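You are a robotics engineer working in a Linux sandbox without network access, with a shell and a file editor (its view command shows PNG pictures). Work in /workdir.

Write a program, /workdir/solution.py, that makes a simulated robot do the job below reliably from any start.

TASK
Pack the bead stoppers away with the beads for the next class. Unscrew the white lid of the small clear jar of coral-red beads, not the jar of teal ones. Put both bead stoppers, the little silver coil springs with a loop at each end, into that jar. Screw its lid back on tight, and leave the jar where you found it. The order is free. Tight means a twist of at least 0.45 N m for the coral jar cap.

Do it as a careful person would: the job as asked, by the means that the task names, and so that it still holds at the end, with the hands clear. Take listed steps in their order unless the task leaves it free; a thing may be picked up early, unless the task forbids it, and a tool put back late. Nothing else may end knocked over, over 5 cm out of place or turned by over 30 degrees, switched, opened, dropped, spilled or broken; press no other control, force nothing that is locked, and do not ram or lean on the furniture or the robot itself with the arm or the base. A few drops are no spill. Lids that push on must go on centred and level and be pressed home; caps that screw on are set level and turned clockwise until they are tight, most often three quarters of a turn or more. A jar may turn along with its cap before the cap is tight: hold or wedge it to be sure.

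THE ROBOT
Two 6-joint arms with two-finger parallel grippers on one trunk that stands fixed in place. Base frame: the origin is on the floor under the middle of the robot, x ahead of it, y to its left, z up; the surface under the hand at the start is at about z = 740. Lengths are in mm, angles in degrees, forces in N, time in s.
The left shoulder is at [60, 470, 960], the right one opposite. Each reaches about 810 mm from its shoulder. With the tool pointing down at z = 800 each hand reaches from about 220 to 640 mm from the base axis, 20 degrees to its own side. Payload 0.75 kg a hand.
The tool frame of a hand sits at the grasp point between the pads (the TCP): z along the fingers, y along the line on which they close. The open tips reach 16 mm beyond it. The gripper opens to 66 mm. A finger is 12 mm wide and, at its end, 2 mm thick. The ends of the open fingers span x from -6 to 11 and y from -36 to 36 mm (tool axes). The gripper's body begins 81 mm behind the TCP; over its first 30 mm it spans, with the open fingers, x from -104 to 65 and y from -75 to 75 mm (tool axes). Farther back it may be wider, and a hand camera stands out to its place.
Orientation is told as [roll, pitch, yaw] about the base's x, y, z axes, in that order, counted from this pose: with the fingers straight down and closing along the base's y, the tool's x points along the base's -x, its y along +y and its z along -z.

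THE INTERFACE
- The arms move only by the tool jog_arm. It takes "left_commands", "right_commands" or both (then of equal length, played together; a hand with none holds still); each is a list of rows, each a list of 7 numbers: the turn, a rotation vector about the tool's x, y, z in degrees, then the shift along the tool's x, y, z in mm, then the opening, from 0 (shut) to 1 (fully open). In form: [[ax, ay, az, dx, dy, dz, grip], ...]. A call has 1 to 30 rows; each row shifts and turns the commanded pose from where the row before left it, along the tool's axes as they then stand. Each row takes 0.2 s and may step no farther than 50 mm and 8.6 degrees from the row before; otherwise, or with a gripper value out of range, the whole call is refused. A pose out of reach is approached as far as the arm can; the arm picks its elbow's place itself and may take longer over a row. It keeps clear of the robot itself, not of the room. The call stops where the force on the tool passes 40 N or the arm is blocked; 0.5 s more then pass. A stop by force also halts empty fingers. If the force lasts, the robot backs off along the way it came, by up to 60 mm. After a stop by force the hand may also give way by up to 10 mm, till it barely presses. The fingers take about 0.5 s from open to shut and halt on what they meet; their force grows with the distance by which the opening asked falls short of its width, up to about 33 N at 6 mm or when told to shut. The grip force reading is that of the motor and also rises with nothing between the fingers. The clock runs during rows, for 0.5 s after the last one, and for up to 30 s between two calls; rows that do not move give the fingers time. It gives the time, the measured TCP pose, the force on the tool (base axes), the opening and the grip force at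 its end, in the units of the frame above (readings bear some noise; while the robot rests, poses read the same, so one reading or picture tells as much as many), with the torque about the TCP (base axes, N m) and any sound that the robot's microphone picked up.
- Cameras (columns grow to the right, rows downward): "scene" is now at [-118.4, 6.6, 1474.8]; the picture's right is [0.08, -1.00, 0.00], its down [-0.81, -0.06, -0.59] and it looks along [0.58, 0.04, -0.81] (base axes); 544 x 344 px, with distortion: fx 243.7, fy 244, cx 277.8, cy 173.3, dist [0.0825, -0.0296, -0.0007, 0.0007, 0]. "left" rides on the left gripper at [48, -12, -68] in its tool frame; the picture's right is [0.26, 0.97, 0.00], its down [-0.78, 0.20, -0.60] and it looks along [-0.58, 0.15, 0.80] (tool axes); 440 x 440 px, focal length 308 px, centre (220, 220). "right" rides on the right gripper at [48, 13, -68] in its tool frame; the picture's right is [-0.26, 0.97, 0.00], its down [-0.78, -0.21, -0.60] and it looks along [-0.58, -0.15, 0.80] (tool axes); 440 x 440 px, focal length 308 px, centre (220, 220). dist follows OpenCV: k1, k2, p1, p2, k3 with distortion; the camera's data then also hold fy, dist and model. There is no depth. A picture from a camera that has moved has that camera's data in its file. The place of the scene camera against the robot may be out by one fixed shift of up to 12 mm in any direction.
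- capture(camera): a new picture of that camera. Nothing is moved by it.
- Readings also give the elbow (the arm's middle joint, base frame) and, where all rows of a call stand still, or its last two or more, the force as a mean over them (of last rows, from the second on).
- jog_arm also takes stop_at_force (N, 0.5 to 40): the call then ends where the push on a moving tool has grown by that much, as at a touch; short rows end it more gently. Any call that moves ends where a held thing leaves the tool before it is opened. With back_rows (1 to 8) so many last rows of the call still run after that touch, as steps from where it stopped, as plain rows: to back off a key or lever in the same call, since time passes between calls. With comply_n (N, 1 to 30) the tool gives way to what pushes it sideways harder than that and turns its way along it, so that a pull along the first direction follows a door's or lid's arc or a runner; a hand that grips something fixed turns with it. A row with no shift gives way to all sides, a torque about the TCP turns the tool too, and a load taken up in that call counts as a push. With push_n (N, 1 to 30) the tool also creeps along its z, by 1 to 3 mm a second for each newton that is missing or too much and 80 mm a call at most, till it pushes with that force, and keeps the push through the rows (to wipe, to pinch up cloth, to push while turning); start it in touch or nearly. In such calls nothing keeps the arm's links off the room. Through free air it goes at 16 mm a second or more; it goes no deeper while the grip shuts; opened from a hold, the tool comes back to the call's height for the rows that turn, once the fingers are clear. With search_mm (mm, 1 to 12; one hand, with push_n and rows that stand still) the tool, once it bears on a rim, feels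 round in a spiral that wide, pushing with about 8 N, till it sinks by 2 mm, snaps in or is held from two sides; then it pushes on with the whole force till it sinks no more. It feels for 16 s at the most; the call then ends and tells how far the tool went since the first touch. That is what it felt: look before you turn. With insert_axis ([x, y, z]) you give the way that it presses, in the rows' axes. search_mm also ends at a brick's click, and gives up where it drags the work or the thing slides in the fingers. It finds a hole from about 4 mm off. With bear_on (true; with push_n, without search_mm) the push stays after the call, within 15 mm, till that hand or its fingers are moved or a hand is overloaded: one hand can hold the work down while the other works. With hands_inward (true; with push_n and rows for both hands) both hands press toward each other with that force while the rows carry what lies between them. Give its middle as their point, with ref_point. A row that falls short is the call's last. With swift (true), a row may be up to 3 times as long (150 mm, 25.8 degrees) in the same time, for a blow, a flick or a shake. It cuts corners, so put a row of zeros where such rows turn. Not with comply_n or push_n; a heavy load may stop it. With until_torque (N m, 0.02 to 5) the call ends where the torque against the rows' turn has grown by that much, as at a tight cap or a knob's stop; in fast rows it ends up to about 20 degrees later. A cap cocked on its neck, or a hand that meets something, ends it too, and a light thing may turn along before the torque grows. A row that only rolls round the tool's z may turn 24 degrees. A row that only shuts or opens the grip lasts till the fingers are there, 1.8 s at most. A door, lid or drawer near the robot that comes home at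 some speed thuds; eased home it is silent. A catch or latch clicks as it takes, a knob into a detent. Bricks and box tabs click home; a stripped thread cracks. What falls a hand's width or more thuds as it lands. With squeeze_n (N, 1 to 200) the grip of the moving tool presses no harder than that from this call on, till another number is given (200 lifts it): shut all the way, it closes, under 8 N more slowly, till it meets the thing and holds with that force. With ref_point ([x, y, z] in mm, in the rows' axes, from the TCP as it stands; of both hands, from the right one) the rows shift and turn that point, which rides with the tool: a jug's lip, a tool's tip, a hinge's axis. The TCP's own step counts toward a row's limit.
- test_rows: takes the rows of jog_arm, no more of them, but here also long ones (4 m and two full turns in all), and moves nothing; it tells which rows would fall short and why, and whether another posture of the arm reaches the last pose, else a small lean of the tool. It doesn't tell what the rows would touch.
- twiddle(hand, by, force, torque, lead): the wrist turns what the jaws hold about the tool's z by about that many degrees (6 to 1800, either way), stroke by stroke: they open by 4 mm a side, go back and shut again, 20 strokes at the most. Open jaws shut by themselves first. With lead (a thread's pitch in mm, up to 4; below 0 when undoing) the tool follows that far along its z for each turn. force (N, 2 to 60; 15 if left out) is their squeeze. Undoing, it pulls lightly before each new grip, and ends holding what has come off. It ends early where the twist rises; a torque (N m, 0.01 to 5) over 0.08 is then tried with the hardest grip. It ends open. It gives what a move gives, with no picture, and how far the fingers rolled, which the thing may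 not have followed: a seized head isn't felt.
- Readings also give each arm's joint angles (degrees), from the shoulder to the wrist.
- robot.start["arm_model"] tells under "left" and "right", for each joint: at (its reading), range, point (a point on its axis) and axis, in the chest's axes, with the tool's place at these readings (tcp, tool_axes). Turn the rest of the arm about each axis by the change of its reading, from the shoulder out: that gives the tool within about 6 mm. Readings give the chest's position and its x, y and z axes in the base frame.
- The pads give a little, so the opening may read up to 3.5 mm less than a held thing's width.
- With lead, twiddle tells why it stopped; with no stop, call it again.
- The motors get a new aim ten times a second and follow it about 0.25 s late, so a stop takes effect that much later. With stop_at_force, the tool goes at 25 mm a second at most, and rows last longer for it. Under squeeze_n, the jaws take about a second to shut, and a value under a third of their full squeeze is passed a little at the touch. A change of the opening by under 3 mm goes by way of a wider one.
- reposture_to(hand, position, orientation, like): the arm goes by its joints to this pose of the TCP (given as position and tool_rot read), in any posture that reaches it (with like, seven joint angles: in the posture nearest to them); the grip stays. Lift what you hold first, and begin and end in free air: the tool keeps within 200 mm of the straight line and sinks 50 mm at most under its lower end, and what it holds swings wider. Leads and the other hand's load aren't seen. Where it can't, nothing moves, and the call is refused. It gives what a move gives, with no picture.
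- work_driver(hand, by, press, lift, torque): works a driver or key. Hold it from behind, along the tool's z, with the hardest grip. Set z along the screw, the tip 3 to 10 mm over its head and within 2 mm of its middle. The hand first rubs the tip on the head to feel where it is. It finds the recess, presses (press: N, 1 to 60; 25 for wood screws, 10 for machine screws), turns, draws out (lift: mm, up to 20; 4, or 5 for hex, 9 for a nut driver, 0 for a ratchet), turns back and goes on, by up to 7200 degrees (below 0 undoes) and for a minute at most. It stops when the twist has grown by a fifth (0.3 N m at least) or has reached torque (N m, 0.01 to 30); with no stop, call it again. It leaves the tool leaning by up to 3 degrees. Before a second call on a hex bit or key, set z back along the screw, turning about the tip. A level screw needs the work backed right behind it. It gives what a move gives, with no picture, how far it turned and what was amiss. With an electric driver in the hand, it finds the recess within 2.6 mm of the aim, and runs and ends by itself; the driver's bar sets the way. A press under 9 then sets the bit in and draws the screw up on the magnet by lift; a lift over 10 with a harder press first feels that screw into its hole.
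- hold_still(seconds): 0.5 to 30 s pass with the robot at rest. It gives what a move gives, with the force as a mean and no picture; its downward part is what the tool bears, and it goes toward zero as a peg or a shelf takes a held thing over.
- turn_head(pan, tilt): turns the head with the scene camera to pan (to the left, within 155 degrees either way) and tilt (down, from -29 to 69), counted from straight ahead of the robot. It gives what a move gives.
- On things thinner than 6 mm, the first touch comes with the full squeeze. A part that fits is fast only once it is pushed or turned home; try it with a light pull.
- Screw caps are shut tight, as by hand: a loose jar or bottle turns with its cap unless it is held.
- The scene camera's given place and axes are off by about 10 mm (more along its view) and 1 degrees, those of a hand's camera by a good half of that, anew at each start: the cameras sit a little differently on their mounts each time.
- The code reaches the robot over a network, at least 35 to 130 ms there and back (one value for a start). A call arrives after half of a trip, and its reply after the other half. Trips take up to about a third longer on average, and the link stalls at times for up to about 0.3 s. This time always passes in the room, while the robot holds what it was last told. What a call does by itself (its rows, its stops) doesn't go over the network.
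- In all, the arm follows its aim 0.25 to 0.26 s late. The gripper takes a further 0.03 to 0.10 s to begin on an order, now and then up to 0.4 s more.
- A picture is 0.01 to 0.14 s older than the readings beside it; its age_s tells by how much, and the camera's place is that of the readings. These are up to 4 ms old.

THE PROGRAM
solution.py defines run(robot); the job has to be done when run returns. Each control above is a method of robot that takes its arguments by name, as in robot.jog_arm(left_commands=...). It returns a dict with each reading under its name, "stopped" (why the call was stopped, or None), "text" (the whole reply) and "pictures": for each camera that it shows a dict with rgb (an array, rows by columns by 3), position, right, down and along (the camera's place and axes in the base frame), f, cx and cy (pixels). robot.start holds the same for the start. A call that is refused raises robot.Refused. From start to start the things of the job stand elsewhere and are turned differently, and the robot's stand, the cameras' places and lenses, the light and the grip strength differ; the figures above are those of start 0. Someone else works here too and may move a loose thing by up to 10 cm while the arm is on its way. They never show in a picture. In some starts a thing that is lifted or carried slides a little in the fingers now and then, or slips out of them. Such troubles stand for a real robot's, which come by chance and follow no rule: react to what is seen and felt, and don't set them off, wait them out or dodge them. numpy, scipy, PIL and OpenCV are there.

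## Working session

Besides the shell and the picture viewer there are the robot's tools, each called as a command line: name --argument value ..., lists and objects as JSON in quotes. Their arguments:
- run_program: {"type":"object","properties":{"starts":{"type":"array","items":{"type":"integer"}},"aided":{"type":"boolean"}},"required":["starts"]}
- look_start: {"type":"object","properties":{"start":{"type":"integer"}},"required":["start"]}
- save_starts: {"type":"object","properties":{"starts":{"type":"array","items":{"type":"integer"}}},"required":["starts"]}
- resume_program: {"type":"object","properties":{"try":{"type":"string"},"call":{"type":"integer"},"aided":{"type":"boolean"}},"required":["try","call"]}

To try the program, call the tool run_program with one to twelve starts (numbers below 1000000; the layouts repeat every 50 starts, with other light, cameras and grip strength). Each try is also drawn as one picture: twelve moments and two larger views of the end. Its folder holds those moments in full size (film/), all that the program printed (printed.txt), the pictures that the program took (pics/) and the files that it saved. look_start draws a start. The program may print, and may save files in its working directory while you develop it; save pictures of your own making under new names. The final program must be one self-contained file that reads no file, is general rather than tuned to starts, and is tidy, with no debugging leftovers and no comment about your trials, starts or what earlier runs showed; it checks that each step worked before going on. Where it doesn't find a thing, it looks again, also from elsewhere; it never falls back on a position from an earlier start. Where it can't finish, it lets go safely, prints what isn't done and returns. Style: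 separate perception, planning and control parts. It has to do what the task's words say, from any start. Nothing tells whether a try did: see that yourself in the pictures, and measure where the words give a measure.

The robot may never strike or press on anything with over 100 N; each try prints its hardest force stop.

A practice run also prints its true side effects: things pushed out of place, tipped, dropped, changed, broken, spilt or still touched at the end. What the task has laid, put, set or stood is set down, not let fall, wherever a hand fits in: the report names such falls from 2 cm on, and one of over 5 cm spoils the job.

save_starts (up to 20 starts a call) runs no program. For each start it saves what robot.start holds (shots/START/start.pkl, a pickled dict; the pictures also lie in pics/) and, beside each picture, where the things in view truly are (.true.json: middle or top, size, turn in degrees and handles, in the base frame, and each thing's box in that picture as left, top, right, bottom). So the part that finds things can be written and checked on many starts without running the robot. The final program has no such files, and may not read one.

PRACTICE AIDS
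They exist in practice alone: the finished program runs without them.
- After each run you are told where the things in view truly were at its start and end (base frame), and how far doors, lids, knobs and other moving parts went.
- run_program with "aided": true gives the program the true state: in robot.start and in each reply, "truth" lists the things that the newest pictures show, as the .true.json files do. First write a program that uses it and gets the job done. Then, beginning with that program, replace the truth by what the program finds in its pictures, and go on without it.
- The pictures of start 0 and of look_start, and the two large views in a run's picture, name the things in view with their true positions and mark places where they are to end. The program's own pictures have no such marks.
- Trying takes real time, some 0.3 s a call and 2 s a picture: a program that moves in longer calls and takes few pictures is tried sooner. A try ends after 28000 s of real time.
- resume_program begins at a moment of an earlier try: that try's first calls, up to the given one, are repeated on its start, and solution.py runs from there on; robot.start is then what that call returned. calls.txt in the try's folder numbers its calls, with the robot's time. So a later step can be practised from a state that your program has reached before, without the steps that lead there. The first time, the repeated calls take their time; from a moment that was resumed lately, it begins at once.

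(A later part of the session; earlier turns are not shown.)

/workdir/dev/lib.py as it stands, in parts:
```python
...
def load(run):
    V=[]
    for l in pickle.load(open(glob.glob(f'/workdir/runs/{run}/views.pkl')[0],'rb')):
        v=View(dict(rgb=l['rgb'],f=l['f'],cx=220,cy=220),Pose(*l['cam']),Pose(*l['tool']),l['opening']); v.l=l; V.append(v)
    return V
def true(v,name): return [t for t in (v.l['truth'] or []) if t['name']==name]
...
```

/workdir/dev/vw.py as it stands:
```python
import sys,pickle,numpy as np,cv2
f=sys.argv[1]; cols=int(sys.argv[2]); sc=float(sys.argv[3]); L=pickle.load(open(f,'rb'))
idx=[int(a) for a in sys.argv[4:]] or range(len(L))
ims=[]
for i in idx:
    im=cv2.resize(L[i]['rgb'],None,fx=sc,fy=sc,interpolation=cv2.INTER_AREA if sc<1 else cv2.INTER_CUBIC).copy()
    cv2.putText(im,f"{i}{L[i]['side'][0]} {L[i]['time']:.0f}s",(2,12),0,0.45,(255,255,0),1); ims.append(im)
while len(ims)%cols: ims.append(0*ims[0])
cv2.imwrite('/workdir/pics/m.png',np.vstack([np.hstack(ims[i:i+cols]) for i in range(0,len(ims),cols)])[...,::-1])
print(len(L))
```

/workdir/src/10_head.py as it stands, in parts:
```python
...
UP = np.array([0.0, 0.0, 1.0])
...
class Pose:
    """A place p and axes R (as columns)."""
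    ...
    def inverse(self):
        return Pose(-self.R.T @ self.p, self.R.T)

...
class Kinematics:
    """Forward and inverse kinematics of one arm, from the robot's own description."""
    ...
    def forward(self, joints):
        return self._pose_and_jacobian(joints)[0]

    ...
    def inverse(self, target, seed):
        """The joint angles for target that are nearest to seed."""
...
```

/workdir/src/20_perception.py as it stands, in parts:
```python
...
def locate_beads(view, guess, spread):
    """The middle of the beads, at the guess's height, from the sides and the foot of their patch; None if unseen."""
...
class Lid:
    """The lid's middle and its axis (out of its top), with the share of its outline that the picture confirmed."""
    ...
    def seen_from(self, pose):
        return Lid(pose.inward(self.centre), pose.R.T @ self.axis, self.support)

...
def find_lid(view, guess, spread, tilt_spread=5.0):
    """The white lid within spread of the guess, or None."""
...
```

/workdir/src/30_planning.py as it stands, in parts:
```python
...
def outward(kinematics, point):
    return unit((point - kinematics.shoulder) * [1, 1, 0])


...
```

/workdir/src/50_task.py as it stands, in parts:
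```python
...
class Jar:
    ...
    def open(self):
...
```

run_program --starts '[35,33,3,4,5,6]' --aided true

```text
start 35: the program ran to its end; ended at 62 s after 31 calls; force stops 0; side effects: none; picture: runs/012_start35/film.png
truly, at the start (base frame, mm): coral bead jar middle [400.0, -200.0, 836.0], turned -90.0 degrees; spring bead stopper middle [364.0, 71.0, 745.0], turned 128.0 degrees; spring bead stopper middle [457.0, -26.0, 745.0], turned 41.0 degrees; coral jar cap middle [400.0, -200.0, 869.0], turned -90.0 degrees; acrylic block middle [400.0, -200.0, 770.0], turned -90.0 degrees; silver band ring middle [550.0, 0.0, 742.0], turned -90.0 degrees; silver signet ring middle [550.0, -40.0, 744.0], turned -90.0 degrees; repair dish middle [590.0, 110.0, 752.0], turned -90.0 degrees
truly, at the end (base frame, mm): coral bead jar middle [400.0, -200.0, 836.0], turned -90.0 degrees; coral jar cap middle [400.0, -200.0, 869.0], turned -90.0 degrees; acrylic block middle [400.0, -200.0, 770.0], turned -90.0 degrees; round resin pendant middle [580.0, -160.0, 742.0], turned -90.0 degrees; oval resin pendant middle [580.0, -220.0, 742.0], turned -90.0 degrees; silver bangle middle [620.0, -20.0, 743.0], turned -90.0 degrees; tool drawer middle [454.0, 42.0, 637.0], slid to 0.0 (shut 0.0, open 340.0); repair dish middle [590.0, 110.0, 752.0], turned -90.0 degrees; hand mirror middle [635.0, -365.0, 746.0], turned 0.0 degrees; bead dish middle [565.0, 260.0, 757.0], turned -90.0 degrees
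truly, parts that move: tool drawer slides from 0 (shut) to 340 (open) mm: 0 at the start, 0 to 0 on the way, 0 at the end; cleaner start key slides from 0 (shut) to 2 (open) mm: -0 at the start, -0 to -0 on the way, -0 at the end; packing drawer slides from 0 (shut) to 340 (open) mm: 0 at the start, 0 to 0 on the way, 0 at the end; lamp timer key slides from 0 (shut) to 2 (open) mm: -0 at the start, -0 to -0 on the way, -0 at the end
Stopped: the left camera doesn't find the jar
0 of 2 stoppers are in the jar; the lid is untouched.

start 33: the program ran to its end; ended at 252 s after 150 calls; force stops 0; side effects: none; picture: runs/012_start33/film.png
truly, at the start (base frame, mm): coral bead jar middle [450.0, -200.0, 836.0], turned -90.0 degrees; spring bead stopper middle [356.0, 129.0, 745.0], turned -10.0 degrees; spring bead stopper middle [524.0, 48.0, 745.0], turned 39.0 degrees; coral jar cap middle [450.0, -200.0, 869.0], turned -90.0 degrees; acrylic block middle [450.0, -200.0, 770.0], turned -90.0 degrees; oval resin pendant middle [630.0, -220.0, 742.0], turned -90.0 degrees
truly, at the end (base frame, mm): coral bead jar middle [445.0, -188.0, 836.0], turned -90.0 degrees; coral jar cap middle [445.0, -188.0, 869.0], turned -90.0 degrees; acrylic block middle [450.0, -200.0, 770.0], turned -90.0 degrees; bead scale tare button middle [599.0, -615.0, 759.0], slid to -0.0 (shut 0.0, open 2.0); bead scale middle [685.0, -560.0, 749.0], turned -90.0 degrees; hand mirror middle [685.0, -365.0, 746.0], turned 0.0 degrees; oval resin pendant middle [630.0, -220.0, 742.0], turned -90.0 degrees; round resin pendant middle [630.0, -160.0, 742.0], turned -90.0 degrees; packing drawer middle [504.0, -487.0, 637.0], slid to 0.0 (shut 0.0,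 open 340.0); tool drawer middle [504.0, 42.0, 637.0], slid to 0.0 (shut 0.0, open 340.0); silver bangle middle [670.0, -20.0, 743.0], turned -90.0 degrees; turntable key middle [836.0, -440.0, 763.0], slid to -0.0 (shut 0.0, open 2.0); repair dish middle [640.0, 110.0, 752.0], turned -90.0 degrees; card reader middle [678.0, -740.0, 750.0], turned -90.0 degrees; rubber stamp middle [860.0, -610.0, 779.0], turned -90.0 degrees; turntable plate middle [930.0, -440.0, 774.0], turned to -0.0 degrees (shut 0.0, open 360.0)
truly, parts that move: tool drawer slides from 0 (shut) to 340 (open) mm: 0 at the start, 0 to 0 on the way, 0 at the end; cleaner start key slides from 0 (shut) to 2 (open) mm: -0 at the start, -0 to -0 on the way, -0 at the end; packing drawer slides from 0 (shut) to 340 (open) mm: 0 at the start, 0 to 0 on the way, 0 at the end; lamp timer key slides from 0 (shut) to 2 (open) mm: -0 at the start, -0 to -0 on the way, -0 at the end; lamp tray slides from 0 (shut) to 100 (open) mm: 0 at the start, 0 to 0 on the way, 0 at the end; bead scale tare button slides from 0 (shut) to 2 (open) mm: -0 at the start, -0 to -0 on the way, -0 at the end; turntable key slides from 0 (shut) to 2 (open) mm: -0 at the start, -0 to -0 on the way, -0 at the end; turntable plate turns from 0 (shut) to 360 (open) degrees: -0 at the start, -0 to -0 on the way, -0 at the end
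Stopped: the left hand doesn't get round the jar
0 of 2 stoppers are in the jar; the lid is untouched.

start 3: the program ran to its end; ended at 74 s after 36 calls; force stops 0; side effects: none; picture: runs/012_start3/film.png
truly, at the start (base frame, mm): coral bead jar middle [350.0, -150.0, 836.0], turned -90.0 degrees; spring bead stopper middle [283.0, 146.0, 745.0], turned -80.0 degrees; spring bead stopper middle [382.0, 174.0, 745.0], turned -154.0 degrees; coral jar cap middle [350.0, -150.0, 869.0], turned -90.0 degrees; acrylic block middle [350.0, -150.0, 770.0], turned -90.0 degrees; silver band ring middle [500.0, 50.0, 742.0], turned -90.0 degrees; repair dish middle [540.0, 160.0, 752.0], turned -90.0 degrees; round resin pendant middle [530.0, -110.0, 742.0], turned -90.0 degrees; oval resin pendant middle [530.0, -170.0, 742.0], turned -90.0 degrees; silver signet ring middle [500.0, 10.0, 744.0], turned -90.0 degrees; bead dish middle [515.0, 310.0, 757.0], turned -90.0 degrees; silver bangle middle [570.0, 30.0, 743.0], turned -90.0 degrees; teal jar cap middle [600.0, 350.0, 809.0], turned -90.0 degrees; cleaner start key middle [664.0, 94.0, 783.0], slid to -0.0 (shut 0.0, open 2.0)
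truly, at the end (base frame, mm): coral bead jar middle [350.0, -150.0, 836.0], turned -90.0 degrees; coral jar cap middle [350.0, -150.0, 869.0], turned -90.0 degrees; acrylic block middle [350.0, -150.0, 770.0], turned -90.0 degrees; oval resin pendant middle [530.0, -170.0, 742.0], turned -90.0 degrees; hand mirror middle [585.0, -315.0, 746.0], turned 0.0 degrees; bead scale middle [585.0, -510.0, 749.0], turned -90.0 degrees; bead scale tare button middle [499.0, -565.0, 759.0], slid to -0.0 (shut 0.0, open 2.0); silver bangle middle [570.0, 30.0, 743.0], turned -90.0 degrees; turntable key middle [736.0, -390.0, 763.0], slid to -0.0 (shut 0.0, open 2.0); repair dish middle [540.0, 160.0, 752.0], turned -90.0 degrees; 10 dollar key middle [518.0, -654.0, 761.0], slid to -0.0 (shut 0.0, open 2.0); coin middle [475.0, -655.0, 741.0], turned -90.0 degrees; 25 dollar key middle [518.0, -676.0, 761.0], slid to -0.0 (shut 0.0, open 2.0)
truly, parts that move: cleaner start key slides from 0 (shut) to 2 (open) mm: -0 at the start, -0 to -0 on the way, -0 at the end; turntable key slides from 0 (shut) to 2 (open) mm: -0 at the start, -0 to -0 on the way, -0 at the end; lamp timer key slides from 0 (shut) to 2 (open) mm: -0 at the start, -0 to -0 on the way, -0 at the end; bead scale tare button slides from 0 (shut) to 2 (open) mm: -0 at the start, -0 to -0 on the way, -0 at the end; cleaner lid turns from 0 (shut) to 100 (open) degrees: -0 at the start, -0 to -0 on the way, -0 at the end; 10 dollar key slides from 0 (shut) to 2 (open) mm: -0 at the start, -0 to -0 on the way, -0 at the end; 25 dollar key slides from 0 (shut) to 2 (open) mm: -0 at the start, -0 to -0 on the way, -0 at the end
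Stopped: the left camera doesn't find the jar
0 of 2 stoppers are in the jar; the lid is untouched.

start 4: the program ran to its end; ended at 267 s after 166 calls; force stops 0; side effects: none; picture: runs/012_start4/film.png
truly, at the start (base frame, mm): coral bead jar middle [450.0, -150.0, 836.0], turned -90.0 degrees; spring bead stopper middle [474.0, 100.0, 745.0], turned -90.0 degrees; spring bead stopper middle [527.0, 52.0, 745.0], turned -24.0 degrees; coral jar cap middle [450.0, -150.0, 869.0], turned -90.0 degrees; acrylic block middle [450.0, -150.0, 770.0], turned -90.0 degrees; oval resin pendant middle [630.0, -170.0, 742.0], turned -90.0 degrees; round resin pendant middle [630.0, -110.0, 742.0], turned -90.0 degrees; silver band ring middle [600.0, 50.0, 742.0], turned -90.0 degrees
truly, at the end (base frame, mm): coral bead jar middle [443.0, -151.0, 836.0], turned -82.0 degrees; spring bead stopper middle [443.0, -158.0, 841.0], turned -132.0 degrees; spring bead stopper middle [430.0, -148.0, 838.0], turned 165.0 degrees; coral jar cap middle [443.0, -151.0, 869.0], turned -13.0 degrees; acrylic block middle [450.0, -150.0, 770.0], turned -90.0 degrees; silver signet ring middle [600.0, 10.0, 744.0], turned -90.0 degrees; oval resin pendant middle [630.0, -170.0, 742.0], turned -90.0 degrees; round resin pendant middle [630.0, -110.0, 742.0], turned -90.0 degrees; tool drawer middle [504.0, 92.0, 637.0], slid to 0.0 (shut 0.0, open 340.0); silver bangle middle [670.0, 30.0, 743.0], turned -90.0 degrees; repair dish middle [640.0, 160.0, 752.0], turned -90.0 degrees; hand mirror middle [685.0, -315.0, 746.0], turned 0.0 degrees; packing drawer middle [504.0, -437.0, 637.0], slid to 0.0 (shut 0.0, open 340.0)
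truly, parts that move: packing drawer slides from 0 (shut) to 340 (open) mm: 0 at the start, 0 to 0 on the way, 0 at the end; tool drawer slides from 0 (shut) to 340 (open) mm: 0 at the start, 0 to 0 on the way, 0 at the end; bead scale tare button slides from 0 (shut) to 2 (open) mm: -0 at the start, -0 to -0 on the way, -0 at the end; lamp timer key slides from 0 (shut) to 2 (open) mm: -0 at the start, -0 to -0 on the way, -0 at the end; 10 dollar key slides from 0 (shut) to 2 (open) mm: -0 at the start, -0 to -0 on the way, -0 at the end; lamp tray slides from 0 (shut) to 100 (open) mm: 0 at the start, 0 to 0 on the way, 0 at the end; cleaner start key slides from 0 (shut) to 2 (open) mm: -0 at the start, -0 to -0 on the way, -0 at the end; turntable key slides from 0 (shut) to 2 (open) mm: -0 at the start, -0 to -0 on the way, -0 at the end
2 of 2 stoppers are in the jar; the lid is tight.

start 5: the program ran to its end; ended at 292 s after 167 calls; force stops 0; side effects: jar coral is still touched; jar coral/cap is still touched; picture: runs/012_start5/film.png
truly, at the start (base frame, mm): coral bead jar middle [350.0, -150.0, 836.0], turned -90.0 degrees; spring bead stopper middle [286.0, 129.0, 745.0], turned -122.0 degrees; spring bead stopper middle [423.0, 85.0, 745.0], turned -12.0 degrees; coral jar cap middle [350.0, -150.0, 869.0], turned -90.0 degrees; acrylic block middle [350.0, -150.0, 770.0], turned -90.0 degrees; silver band ring middle [500.0, 50.0, 742.0], turned -90.0 degrees; silver signet ring middle [500.0, 10.0, 744.0], turned -90.0 degrees; repair dish middle [540.0, 160.0, 752.0], turned -90.0 degrees; silver bangle middle [570.0, 30.0, 743.0], turned -90.0 degrees; round resin pendant middle [530.0, -110.0, 742.0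], turned -90.0 degrees; bead dish middle [515.0, 310.0, 757.0], turned -90.0 degrees; oval resin pendant middle [530.0, -170.0, 742.0], turned -90.0 degrees
truly, at the end (base frame, mm): coral bead jar middle [350.0, -151.0, 836.0], turned -90.0 degrees; spring bead stopper middle [350.0, -156.0, 852.0], turned -69.0 degrees; spring bead stopper middle [346.0, -148.0, 831.0], turned 125.0 degrees; coral jar cap middle [351.0, -149.0, 883.0], turned -122.0 degrees; acrylic block middle [350.0, -150.0, 770.0], turned -90.0 degrees; round resin pendant middle [530.0, -110.0, 742.0], turned -90.0 degrees; silver signet ring middle [500.0, 10.0, 744.0], turned -90.0 degrees; silver band ring middle [500.0, 50.0, 742.0], turned -90.0 degrees; silver bangle middle [570.0, 30.0, 743.0], turned -90.0 degrees; hand mirror middle [585.0, -315.0, 746.0], turned 0.0 degrees; repair dish middle [540.0, 160.0, 752.0], turned -90.0 degrees; lamp tray middle [765.0, -160.0, 759.0], slid to 0.0 (shut 0.0, open 100.0); bead scale middle [585.0, -510.0, 749.0], turned -90.0 degrees
truly, parts that move: bead scale tare button slides from 0 (shut) to 2 (open) mm: -0 at the start, -0 to -0 on the way, -0 at the end; 10 dollar key slides from 0 (shut) to 2 (open) mm: -0 at the start, -0 to -0 on the way, -0 at the end; turntable key slides from 0 (shut) to 2 (open) mm: -0 at the start, -0 to -0 on the way, -0 at the end; cleaner start key slides from 0 (shut) to 2 (open) mm: -0 at the start, -0 to -0 on the way, -0 at the end; lamp timer key slides from 0 (shut) to 2 (open) mm: -0 at the start, -0 to -0 on the way, -0 at the end; lamp tray slides from 0 (shut) to 100 (open) mm: 0 at the start, 0 to 0 on the way, 0 at the end; 25 dollar key slides from 0 (shut) to 2 (open) mm: -0 at the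 start, -0 to -0 on the way, -0 at the end
Stopped: the lid doesn't sit on the neck
2 of 2 stoppers are in the jar; the lid is loose.

start 6: the program ran to its end; ended at 249 s after 149 calls; force stops 0; side effects: none; picture: runs/012_start6/film.png
truly, at the start (base frame, mm): coral bead jar middle [400.0, -200.0, 836.0], turned -90.0 degrees; spring bead stopper middle [305.0, -9.0, 745.0], turned 21.0 degrees; spring bead stopper middle [416.0, 97.0, 745.0], turned 84.0 degrees; coral jar cap middle [400.0, -200.0, 869.0], turned -90.0 degrees; acrylic block middle [400.0, -200.0, 770.0], turned -90.0 degrees; silver band ring middle [550.0, 0.0, 742.0], turned -90.0 degrees; silver signet ring middle [550.0, -40.0, 744.0], turned -90.0 degrees; repair dish middle [590.0, 110.0, 752.0], turned -90.0 degrees
truly, at the end (base frame, mm): coral bead jar middle [403.0, -201.0, 836.0], turned -91.0 degrees; spring bead stopper middle [391.0, -199.0, 837.0], turned 82.0 degrees; spring bead stopper middle [407.0, -205.0, 840.0], turned 130.0 degrees; coral jar cap middle [403.0, -201.0, 870.0], turned -21.0 degrees; acrylic block middle [400.0, -200.0, 770.0], turned -90.0 degrees; oval resin pendant middle [580.0, -220.0, 742.0], turned -90.0 degrees; round resin pendant middle [580.0, -160.0, 742.0], turned -90.0 degrees; tool drawer middle [454.0, 42.0, 637.0], slid to 0.0 (shut 0.0, open 340.0); silver bangle middle [620.0, -20.0, 743.0], turned -90.0 degrees; repair dish middle [590.0, 110.0, 752.0], turned -90.0 degrees; hand mirror middle [635.0, -365.0, 746.0], turned 0.0 degrees; bead dish middle [565.0, 260.0, 757.0], turned -90.0 degrees; packing drawer middle [454.0, -487.0, 637.0], slid to 0.0 (shut 0.0, open 340.0)
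truly, parts that move: tool drawer slides from 0 (shut) to 340 (open) mm: 0 at the start, 0 to 0 on the way, 0 at the end; cleaner start key slides from 0 (shut) to 2 (open) mm: -0 at the start, -0 to -0 on the way, -0 at the end; packing drawer slides from 0 (shut) to 340 (open) mm: 0 at the start, 0 to 0 on the way, 0 at the end; lamp timer key slides from 0 (shut) to 2 (open) mm: -0 at the start, -0 to -0 on the way, -0 at the end; lamp tray slides from 0 (shut) to 100 (open) mm: 0 at the start, 0 to 0 on the way, 0 at the end; turntable key slides from 0 (shut) to 2 (open) mm: -0 at the start, -0 to -0 on the way, -0 at the end; reader OK key slides from 0 (shut) to 2 (open) mm: -0 at the start, -0 to -0 on the way, -0 at the end
2 of 2 stoppers are in the jar; the lid is tight.
```

```bash
cd /workdir; for s in 35 3; do echo == $s; cut -c1-200 runs/012_start$s/trace.txt | head -14; done; echo == 33; cut -c1-200 runs/012_start33/trace.txt | head -42;  echo == 5; cut -c1-260 runs/012_start5/trace.txt | tail -32; python3 dev/vw.py runs/012_start35/views.pkl 4 1 1 3 6 9; cp pics/m.png pics/a.png;  python3 dev/vw.py runs/012_start3/views.pkl 4 1 1 3 6 9; python3 -c "
import cv2,numpy as np
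cv2.imwrite('pics/m.png',np.vstack([cv2.imread('pics/a.png'),cv2.imread('pics/m.png')]))"
```

```text
== 35
0 note st[338.   76.  744.7] h135 s0.24 op 66.0/66.1 v0  
9 find lid[ 411.9 -188.4  868.4] ax[0. 0.] s0.90 op 66.0/66.1 v1  
   l settle<4 n1 miss[ 1.5  0.9 -0.5] q[54.9 84.7] 
17 see_lid lid[ 438.2 -177.6  868.3] ax[-0.8 -0.8] s0.98 op 66.0/66.1 v2  
17 go_beside lid[ 438.7 -177.1  868.3] ax[-0. -0.] s0.98 op 66.0/66.1 v2  
   l settle<3 n0 miss[-1.8 -0.8 -1.9] q[44.2 56.3] 
24 mark_mouth RAISED the left camera doesn't find the jar v3 ead jar[400, -200, 836]y-90t0 jar cap[400, -200, 869]y-90t0 stopper[457, -26, 745]y41t0
24 let_go  op 66.0/66.1 v3  
27 find lid[ 411.6 -188.6  869.7] ax[0. 0.] s0.90 op 66.0/66.1 v4  
   l settle<4 n1 miss[-1.7  0.5  0.3] q[54.5 85.2] 
34 see_lid lid[ 438.2 -177.2  868.4] ax[-0.7 -1. ] s0.98 op 66.0/66.1 v5  
34 go_beside lid[ 438.6 -176.7  868.6] ax[-0. -0.] s0.98 op 66.0/66.1 v5  
   l settle<3 n1 miss[ 0.7 -0.6  0.8] q[44.  56.2] 
43 mark_mouth RAISED the left camera doesn't find the jar v6 ead jar[400, -200, 836]y-90t0 jar cap[400, -200, 869]y-90t0 stopper[457, -26, 745]y41t0
== 3
0 note st[304.  173.  744.7] h285 s0.24 st[404.  211.  744.7] h210 s0.17 op 65.9/66.0 v0  
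9 find lid[ 353.9 -148.2  861.8] ax[-0. -0.] s0.96 op 65.9/66.0 v1  
   l settle<4 n1 miss[ 1.  -0.2 -0. ] q[ 49.1 101.6] 
18 see_lid lid[ 316.3 -167.8  867.5] ax[6.3 2. ] s0.98 op 65.9/66.0 v3  
18 go_beside lid[ 312.3 -169.   863.5] ax[0. 0.] s0.98 op 65.9/66.0 v3  
   l settle<3 n1 miss[ 0.4  0.5 -2.1] q[38.7 59. ] 
29 mark_mouth RAISED the left camera doesn't find the jar v4 ead jar[350, -150, 836]y-90t0 jar cap[350, -150, 869]y-90t0
29 let_go  op 65.9/66.0 v4  
32 find lid[ 354.3 -147.2  860.8] ax[-0. -0.] s0.97 op 65.9/66.0 v5  
   l settle<4 n1 miss[-1.3  0.2  1.6] q[ 48.7 102.1] 
40 see_lid lid[ 316.4 -169.   868. ] ax[6.3 1.6] s0.98 op 65.9/66.0 v7  
40 go_beside lid[ 312.5 -170.   864.7] ax[0. 0.] s0.98 op 65.9/66.0 v7  
   l settle<3 n2 miss[-0.1 -0.5 -0.3] q[39.2 57.6] 
52 mark_mouth RAISED the left camera doesn't find the jar v8 ead jar[350, -150, 836]y-90t0 jar cap[350, -150, 869]y-90t0
== 33
0 note st[357.   97.  744.7] h345 s0.18 st[526.    7.  744.7] h30 s0.13 op 66.1/66.1 v0  
9 find lid[ 443.  -208.6  876.1] ax[-0.  0.] s0.97 op 66.1/66.1 v1  
   l settle<4 n1 miss[-0.7 -0.4 -0.1] q[59.6 73.9] 
16 see_lid lid[ 444.2 -199.   880.5] ax[-1.1 -0.8] s0.98 op 66.1/66.1 v2  
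16 go_beside lid[ 444.9 -198.5  880.5] ax[-0. -0.] s0.98 op 66.1/66.1 v2  
23 see_lid lid[ 456.5 -196.7  868. ] ax[-4.9  1. ] s0.94 op 66.1/66.1 v3  
   twist 0.01 0.2
   r settle<2.0 n4 miss[-0.7 -0.3  0.9] q[25.4 85.1] 
31 see_lid lid[ 450.2 -193.8  869.2] ax[ 0.7 -0.5] s0.99 op 66.1/66.1 v4  
   r settle<1.2 n3 miss[ 0.2  0.8 -0.3] q[27.8 85.8] 
37 see_lid lid[ 450.8 -193.6  868.7] ax[ 0.6 -0.4] s1.00 op 66.1/66.1 v5  
   r settle<1.2 n0 miss[-0.3  0.6  0.2] q[27.8 85.8] 
40 grip_lid lid[ 450.8 -193.6  868.7] ax[ 0.6 -0.4] s1.00 op 66.1/57.8 v5  
   r settle<2 n3 miss[-1.   0.8  0.8] q[27.4 85.1] 
   r settle<1.5 n3 miss[-0.2  0.4  1.4] q[27.5 84.8] 
51 shift  op 66.1/57.8 v5  
55 let_go_of_lid  op 66.1/65.8 v5  
   l settle<3 n3 miss[ 0.3 -0.8  1.5] q[43.3 59.2] 
   l settle<3 n1 miss[ 1.1 -0.2 -1. ] q[47.8 69.6] 
70 see_lid lid[ 440.3 -190.3  880.1] ax[-1.1  0.1] s1.00 op 66.1/65.8 v7  
70 see_lid lid[ 440.6 -189.9  879.6] ax[-0.2 -0.1] s1.00 op 66.1/65.8 v8  
   !! left 72.2 left hand out of reach, approached as far as the arm can F[14.7, -15.5, -10.2] T[-0.24, -0.26, 0.07] q[ 60.4  45.7  71.   18.7  -1.8 -20.4]
72 mark_mouth lid[ 440.5 -190.   879.6] ax[-0. -0.] s1.00 op 66.1/65.8 v8  
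   l settle<4 n2 miss[ 2.   1.  -2.1] q[57.2 79.8] 
79 see_lid lid[ 439.7 -187.1  879.5] ax[-0.  -0.6] s0.98 op 66.1/65.8 v9  
79 go_beside lid[ 439.8 -186.7  880.2] ax[-0. -0.] s0.98 op 66.1/65.8 v9  
   l settle<2.0 n3 miss[ 0.6 -0.6 -0.6] q[63.1 66. ] 
85 see_lid lid[ 440.2 -187.2  880.5] ax[0.1 0. ] s0.97 op 66.1/65.8 v10  
   l settle<1.5 n6 miss[-0.2 -0.8  9.3] q[67.1 55.7] FAILED
95 see_lid lid[ 440.1 -187.6  880.3] ax[ 0.  -0.1] s0.96 op 66.1/65.8 v11  
   l settle<1.3 n6 miss[-0.8 -2.7 11.7] q[67.1 55.1] FAILED
106 clasp RAISED the left hand doesn't get round the jar v11 ead jar[445, -188, 836]y-90t0 jar cap[445, -188, 869]y-90t0
111 unclasp  op 66.1/65.8 v11  
111 let_go  op 66.1/65.8 v11  
115 find lid[ 437.  -197.1  877. ] ax[0. 0.] s1.00 op 66.1/65.8 v12  
   l settle<4 n3 miss[-0.9  2.4 -2.7] q[57.5 79.1] 
125 see_lid lid[ 439.  -187.4  880.2] ax[-1.2 -0.6] s0.97 op 66.1/65.8 v13  
125 go_beside lid[ 439.7 -187.   879.9] ax[-0. -0.] s0.97 op 66.1/65.8 v13  
   l settle<3 n3 miss[ 0.4 -0.3 -1.9] q[42.9 60.6] 
   l settle<3 n4 miss[ 0.   0.9 -1.6] q[47.5 70.4] 
144 see_lid lid[ 440.4 -189.9  879.8] ax[-1.4 -0.1] s1.00 op 66.1/65.8 v15  
144 see_lid lid[ 439.5 -189.9  878.8] ax[ 0. -0.] s1.00 op 66.1/65.8 v16  
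== 5
229 put_in True op 65.6/59.0 v28  
   l settle<2.5 n0 miss[-1.2  0.3  2. ] q[40.2 56. ] 
231 inspect  [ 345.9 -149.9  816.4] op 65.6/59.0 v29 drift[-1.7 -1.1  0. ] ead jar[348, -151, 836]y-90t0 jar cap[474, -359, 907]y-157t1 stopper[348, -156, 852]y-69t43 stopper[344, -147, 831]y126t166
231 metal 275.64 op 65.6/59.0 v29  
231 pack  op 65.6/59.0 v29  
   l settle<4.0 n1 miss[-1.3 -0.6 -2.6] q[ 47.8 101.8] 
   l settle<1.5 n2 miss[-0.6 -0.9 -0.6] q[52.4 90.4] 
   l settle<1.3 n3 miss[ 0.5 -0.1  0.5] q[55.7 83.2] 
248 clasp  op 52.1/59.0 v29  
248 hold_open  op 52.1/59.0 v29  
248 lid_in_hand lid[ 0.4 -0.1  8.8] ax[ 1.2 -0.1] s0.99 op 52.1/59.0 v30  ead jar[348, -151, 836]y-90t0 jar cap[474, -359, 907]y-157t1 stopper[348, -156, 852]y-69t42 stopper[344, -147, 831]y126t166
252 lid_in_hand lid[ 0.4 -0.1  8.7] ax[1.  0.3] s0.99 op 52.1/59.0 v31  ead jar[349, -152, 837]y-90t0 jar cap[346, -151, 897]y-123t1 stopper[349, -157, 853]y-69t42 stopper[345, -148, 832]y126t166
   r settle<2 n3 miss[ 0.7 -0.6 -1.4] q[18.8 97.3] 
257 lid_over_seat lid[ 352.3 -150.9  883.1] ax[-0.2  0.3] s0.00 lid[ 351.5 -151.5  884.4] ax[-1.9  0.4] s0.80 op 52.1/59.0 v32  ead jar[349, -152, 838]y-90t0 jar cap[348, -152, 884]y-123t2 stopper[349, -157, 854]y-69t42 stopper[345, -148, 833]y126t166
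   r settle<0.9 n3 miss[0.2 0.3 0.7] q[19.8 96. ] 
262 lid_over_seat lid[ 352.3 -151.   883.3] ax[-0.2  0.3] s0.00 lid[ 352.5 -150.6  883.5] ax[0.1 0.7] s0.81 op 52.1/59.0 v33  ead jar[349, -152, 838]y-90t0 jar cap[349, -151, 883]y-123t0 stopper[349, -157, 854]y-69t42 stopper[345, -148, 833]y126t167
262 line_up_lid [-0.1 -0.5 -0.2] op 52.1/59.0 v33  
265 lid_over_seat lid[ 353.2 -150.8  874.1] ax[-0.2 -0.1] s0.00 lid[ 353.9 -148.3  878.4] ax[-0.4 -0.2] s0.81 op 52.1/59.0 v34  ead jar[350, -151, 836]y-90t0 jar cap[350, -149, 878]y-123t1 stopper[350, -156, 852]y-69t42 stopper[346, -147, 831]y126t166
265 lid_lies_at False op 52.1/59.0 v34  
268 lid_over_seat lid[ 353.  -150.8  881.8] ax[-0.3 -0. ] s0.00 lid[ 352.7 -146.3  886.2] ax[-0.5 -0.3] s0.81 op 52.1/59.0 v35  ead jar[350, -151, 836]y-90t0 jar cap[349, -147, 886]y-123t1 stopper[350, -156, 852]y-69t42 stopper[346, -148, 831]y126t167
   r settle<0.9 n6 miss[-0.2 -0.8 -1. ] q[19.5 97. ] 
278 lid_over_seat lid[ 352.8 -151.2  882.1] ax[-0.3  0.1] s0.00 lid[ 353.  -152.3  880.5] ax[-0.5 -0.1] s0.79 op 52.1/59.0 v36  ead jar[349, -152, 837]y-90t0 jar cap[349, -153, 880]y-123t0 stopper[349, -157, 853]y-69t41 stopper[345, -148, 832]y125t167
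   r settle<0.9 n1 miss[-0.3 -0.1  0.6] q[19.5 96.5] 
280 lid_over_seat lid[ 352.7 -151.2  882.2] ax[-0.3  0.1] s0.00 lid[ 352.9 -150.7  882.7] ax[-0.1  0.3] s0.80 op 52.1/59.0 v37  ead jar[349, -152, 837]y-90t0 jar cap[349, -151, 882]y-123t0 stopper[349, -157, 853]y-69t41 stopper[345, -148, 832]y125t167
280 line_up_lid [-0.2 -0.5 -0.5] op 52.1/59.0 v37  
283 lid_over_seat lid[ 353.1 -150.8  874.1] ax[-0.3 -0. ] s0.00 lid[ 354.5 -149.2  877.9] ax[0.8 0.5] s0.77 op 52.1/59.0 v38  ead jar[350, -151, 836]y-90t0 jar cap[351, -149, 877]y-123t1 stopper[350, -156, 852]y-69t41 stopper[346, -148, 831]y125t167
283 lid_lies_at False op 52.1/59.0 v38  
285 lid_over_seat lid[ 353.  -150.9  881.8] ax[-0.3 -0. ] s0.00 lid[ 353.6 -150.3  886.8] ax[1.  0.5] s0.77 op 52.1/59.0 v39  ead jar[350, -151, 836]y-90t0 jar cap[350, -151, 886]y-122t1 stopper[350, -156, 852]y-69t41 stopper[346, -148, 831]y125t167
285 line_up_lid [-0.6 -0.6 -5. ] op 52.1/59.0 v39  
289 lid_over_seat lid[ 353.4 -150.7  874.1] ax[-0.2 -0. ] s0.00 lid[ 355.3 -149.   877. ] ax[2.5 1.2] s0.77 op 52.1/59.0 v40  ead jar[350, -151, 836]y-90t0 jar cap[352, -149, 876]y-122t3 stopper[350, -156, 852]y-69t40 stopper[346, -147, 831]y125t167
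289 lid_lies_at False op 52.1/59.0 v40  
292 seat_lid RAISED the lid doesn't sit on the neck v40 ead jar[350, -151, 836]y-90t0 jar cap[351, -149, 883]y-122t3 stopper[350, -156, 852]y-69t40 stopper[346, -148, 831]y125t167
10
13
```

View /workdir/pics/m.png

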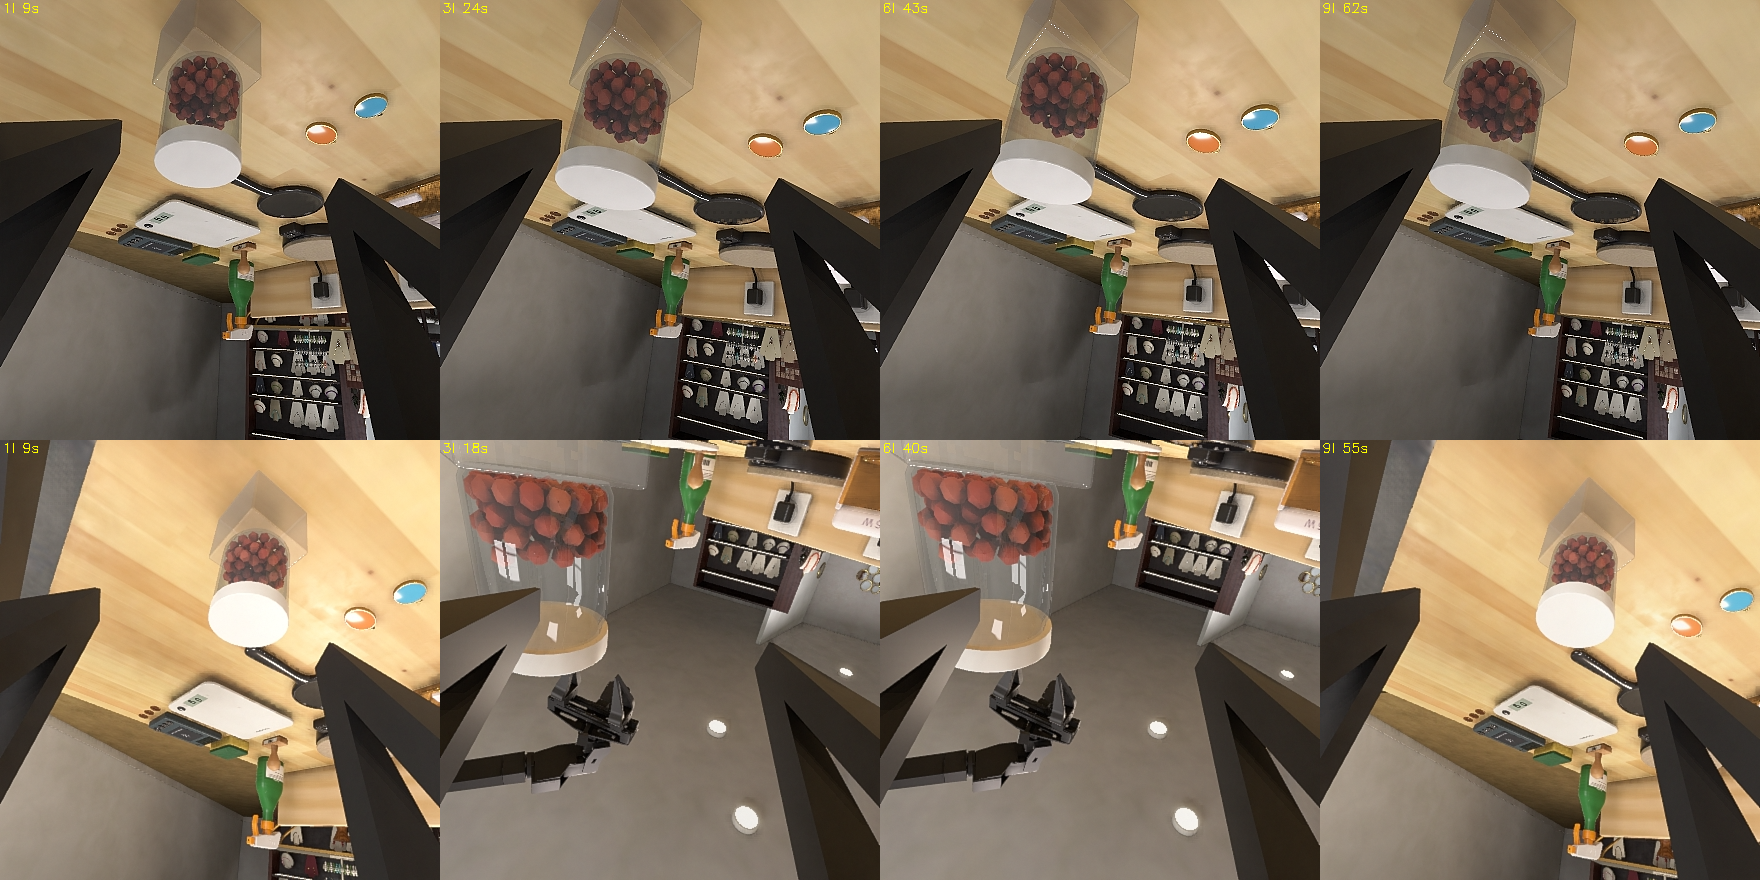

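```bash
cd /workdir/dev; cat > t_id.py <<'E'
from lib import *
import re
def observations(run):
    V=load(run); C=pickle.load(open(f'../runs/{run}/calls.pkl','rb')); obs={'left':[],'right':[]}
    s=int(run.split('start')[1]); st=pickle.load(open(f'../shots/{s%50}/start.pkl','rb'))
    for line in open(f'../runs/{run}/trace.txt'):
        m=re.match(r'\d+ (see_lid) lid\[(.*?)\] ax\[(.*?)\].* v(\d+)',line); m2=re.match(r'\s+track st\[(.*?)\] h(\d+).*\[(.*?)\] v(\d+)',line); m3=re.match(r'\d+ find lid\[(.*?)\].* v(\d+)',line)
        if m3:
            v=V[int(m3[2])]; b=locate_beads(v,np.array(m3[1].split(),float)-UP*53,100); l=find_lid(v,Lid(b+UP*53),35); l=l.seen_from(v.tool); p,a=l.centre,l.axis; T=true(v,'coral jar cap')
        elif m:
            v=V[int(m[4])]; a=np.array(m[3].split(),float)/57.3; l=Lid(np.array(m[2].split(),float),np.r_[a,np.sqrt(1-a@a)]).seen_from(v.tool); p,a=l.centre,l.axis; T=true(v,'coral jar cap')
        elif m2:
            v=V[int(m2[4])]; p=np.array(m2[3].split(),float); a=None; T=sorted(true(v,'spring bead stopper'),key=lambda t:np.linalg.norm(t['centre']-v.tool.p))
        else: continue
        if not T: continue
        side=v.l['side']; K=Kinematics(st,side)
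        c=[c for c in C if c['reply']['time']<=v.l['time']+.01][-1]['reply']
        rp=Pose(v.tool.p,v.l['lean'].T@v.tool.R); q=K.inverse(rp,np.array(c[side+'_joint angles'])[K.moving])
        obs[side].append((q,p,a,np.array(T[0]['centre'],float)+(UP*.5 if a is not None else 0)))
    return st,obs
if __name__=='__main__':
  for run in sys.argv[1:]:
    st,obs=observations(run)
    for side,O in obs.items():
        if not O: continue
        K=Kinematics(st,side)
        def res(x):
            out=[]
            for q,p,a,T in O:
                P=K.forward(q+x[:6]); out.append(np.r_[P.outward(p)+x[6:9]-T, [0,0] if a is None else (P.R@a)[:2]*57.3])
            return np.array(out)
        x=least_squares(lambda x:np.r_[(res(x)*[1,1,1,2,2]).ravel(),x[:6]/3,x[6:]/1e-2],np.zeros(9),loss='soft_l1').x
        print(run,side,len(O),'off',x[:6],'rms before',res(0*x).std(0),'after',np.sqrt((res(x)**2).mean(0)))
        if len(sys.argv)==2:
            for o,a,b in zip(O,res(0*x),res(x)): print(o[0].round(),a,b)
E
python3 t_id.py 012_start4; python3 t_id.py 012_start{35,3,33,5,6}
```

```text
012_start4 left 14 off [-0.3 -0.   0.4  0.4 -1.1  2.1] rms before [1.9 2.8 3.8 0.9 0.7] after [1.9 1.3 2.8 0.3 0.3]
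[61. 37. 59. -0. 60.  1.] [ 1.  -2.6 -1.2 -1.6 -0.5] [ 5.5 -1.8 -1.9 -0.8  0.7]
[ 58.  54.  88.   0. -47.  -2.] [-5.1 -4.7 -2.3 -1.8 -1.5] [-0.6  0.4 -0.2 -0.2  0.3]
[58. 44. 65. -4. 18.  2.] [ 0.4 -0.3 -1.4 -1.6 -1.5] [ 2.6 -0.4 -1.2 -0.2  0.3]
[58. 44. 65. -4. 18.  2.] [ 0.7 -0.4 -1.5 -1.8 -1.5] [ 2.9 -0.5 -1.3 -0.3  0.2]
[ 58.  53.  89.   0. -46.  -2.] [-5.  -5.  -2.1 -1.8 -1.5] [-0.5  0.1  0.  -0.2  0.4]
[ 58.  59.  75.  -0. -39.  -2.] [-3.9 -4.7 -1.7 -1.8 -1.6] [ 0.2  0.  -0.5 -0.1  0.3]
[ 58.  64.  66.   1. -34.  -3.] [-3.9 -5.  -1.6 -1.7 -1.7] [ 0.2 -0.5 -0.8 -0.   0.2]
[ 58.  64.  66.   0. -34.  -3.] [-3.7 -4.  -1.4 -1.9 -1.5] [ 0.4  0.5 -0.6 -0.3  0.4]
[45. 52. 57. -9. 52. 19.] [-2.6 -0.3  5.9  0.   0. ] [-1.1 -1.9  4.3  0.   0. ]
[ 45.  54.  57. -11.  49.  23.] [-1.9 -1.   3.   0.   0. ] [-0.3 -2.   1.5  0.   0. ]
[ 45.  56.  57. -11.  48.  24.] [-1.3 -1.3  1.4  0.   0. ] [ 0.3 -1.9 -0.1  0.   0. ]
[ 44.  50.  58.  -2.  72. -46.] [-3.1  3.   9.2  0.   0. ] [-1.3  1.9  7.   0.   0. ]
[ 43.  51.  60.  -2.  68. -49.] [-2.7  2.8  6.9  0.   0. ] [-0.9  2.   4.7  0.   0. ]
[ 43.  53.  60.  -3.  67. -49.] [-2.4  2.2  4.8  0.   0. ] [-0.7  1.5  2.7  0.   0. ]
012_start4 right 6 off [ 0.9 -0.8  1.1 -1.4 -2.2  0. ] rms before [0.5 0.3 0.4 0.7 0.8] after [0.6 0.4 0.3 0.7 0.8]
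[39. 31. 69. -0. 81. -0.] [-1.8 -3.9 -1.6  1.6 -0.2] [ 1.1  1.  -0.4 -0.7 -0.3]
[ 39.  33.  72.   1.  76. 161.] [-1.7 -4.7 -0.7  2.5  0.8] [-0.3  0.   0.5  0.2  0.7]
[ 38.  35.  73.   1.  74. 161.] [-1.2 -5.  -1.5  2.7  0.9] [-0.8 -0.3 -0.3  0.4  0.8]
[  38.   33.   72.    3.   77. -165.] [-1.6 -4.6 -0.9  3.1 -0.7] [-0.2 -0.1 -0.1  0.8 -0.7]
[  38.   34.   74.    3.   74. -165.] [-0.6 -4.5 -0.9  2.7 -0.7] [-0.1  0.   0.2  0.4 -0.8]
[38. 32. 72.  2. 77. 75.] [-0.8 -4.9 -0.6  1.2  1.1] [ 0.8 -0.3  0.3 -1.1  1. ]
012_start35 left 6 off [ 2.1  0.4 -0.3 -5.  -1.1 -1.6] rms before [18.7  7.8  2.   0.4  0.5] after [0.1 0.2 0.1 0.1 0.3]
012_start3 left 6 off [-1.7 -1.4  1.5  5.6 -1.  -4.9] rms before [23.8 13.6  0.7  3.1  1. ] after [0.3 0.7 1.1 0.5 0.7]
012_start33 left 21 off [-0.4  0.9 -1.5 -0.4  3.2  3.1] rms before [1.7 4.  1.  0.4 0.3] after [0.6 0.5 0.6 0.1 0.2]
012_start33 right 3 off [-1.8  1.1 -2.1  3.3  3.9 -0.6] rms before [2.1 1.3 0.6 0.3 0.2] after [0.7 0.3 0.3 0.4 0.1]
012_start5 left 15 off [ 0.2  0.4  0.2 -0.3 -1.4  2.9] rms before [2.3 3.1 3.7 0.9 0.9] after [1.6 2.8 2.5 0.2 0.1]
012_start5 right 3 off [-0.  -0.1  0.1 -0.2 -0.1 -0.5] rms before [0.9 1.1 0.3 0.9 0.5] after [1.  1.1 0.3 0.9 0.6]
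012_start6 left 14 off [-0.3  0.1 -0.4  0.6  1.2 -1.8] rms before [3.  2.  0.9 0.4 0.8] after [0.6 1.2 2.4 0.1 0.3]
012_start6 right 4 off [-0.5  0.4 -0.8  0.5  1.6  0.7] rms before [1.2 0.7 0.4 0.3 0.5] after [0.7 0.5 0.3 0.3 0.5]
```

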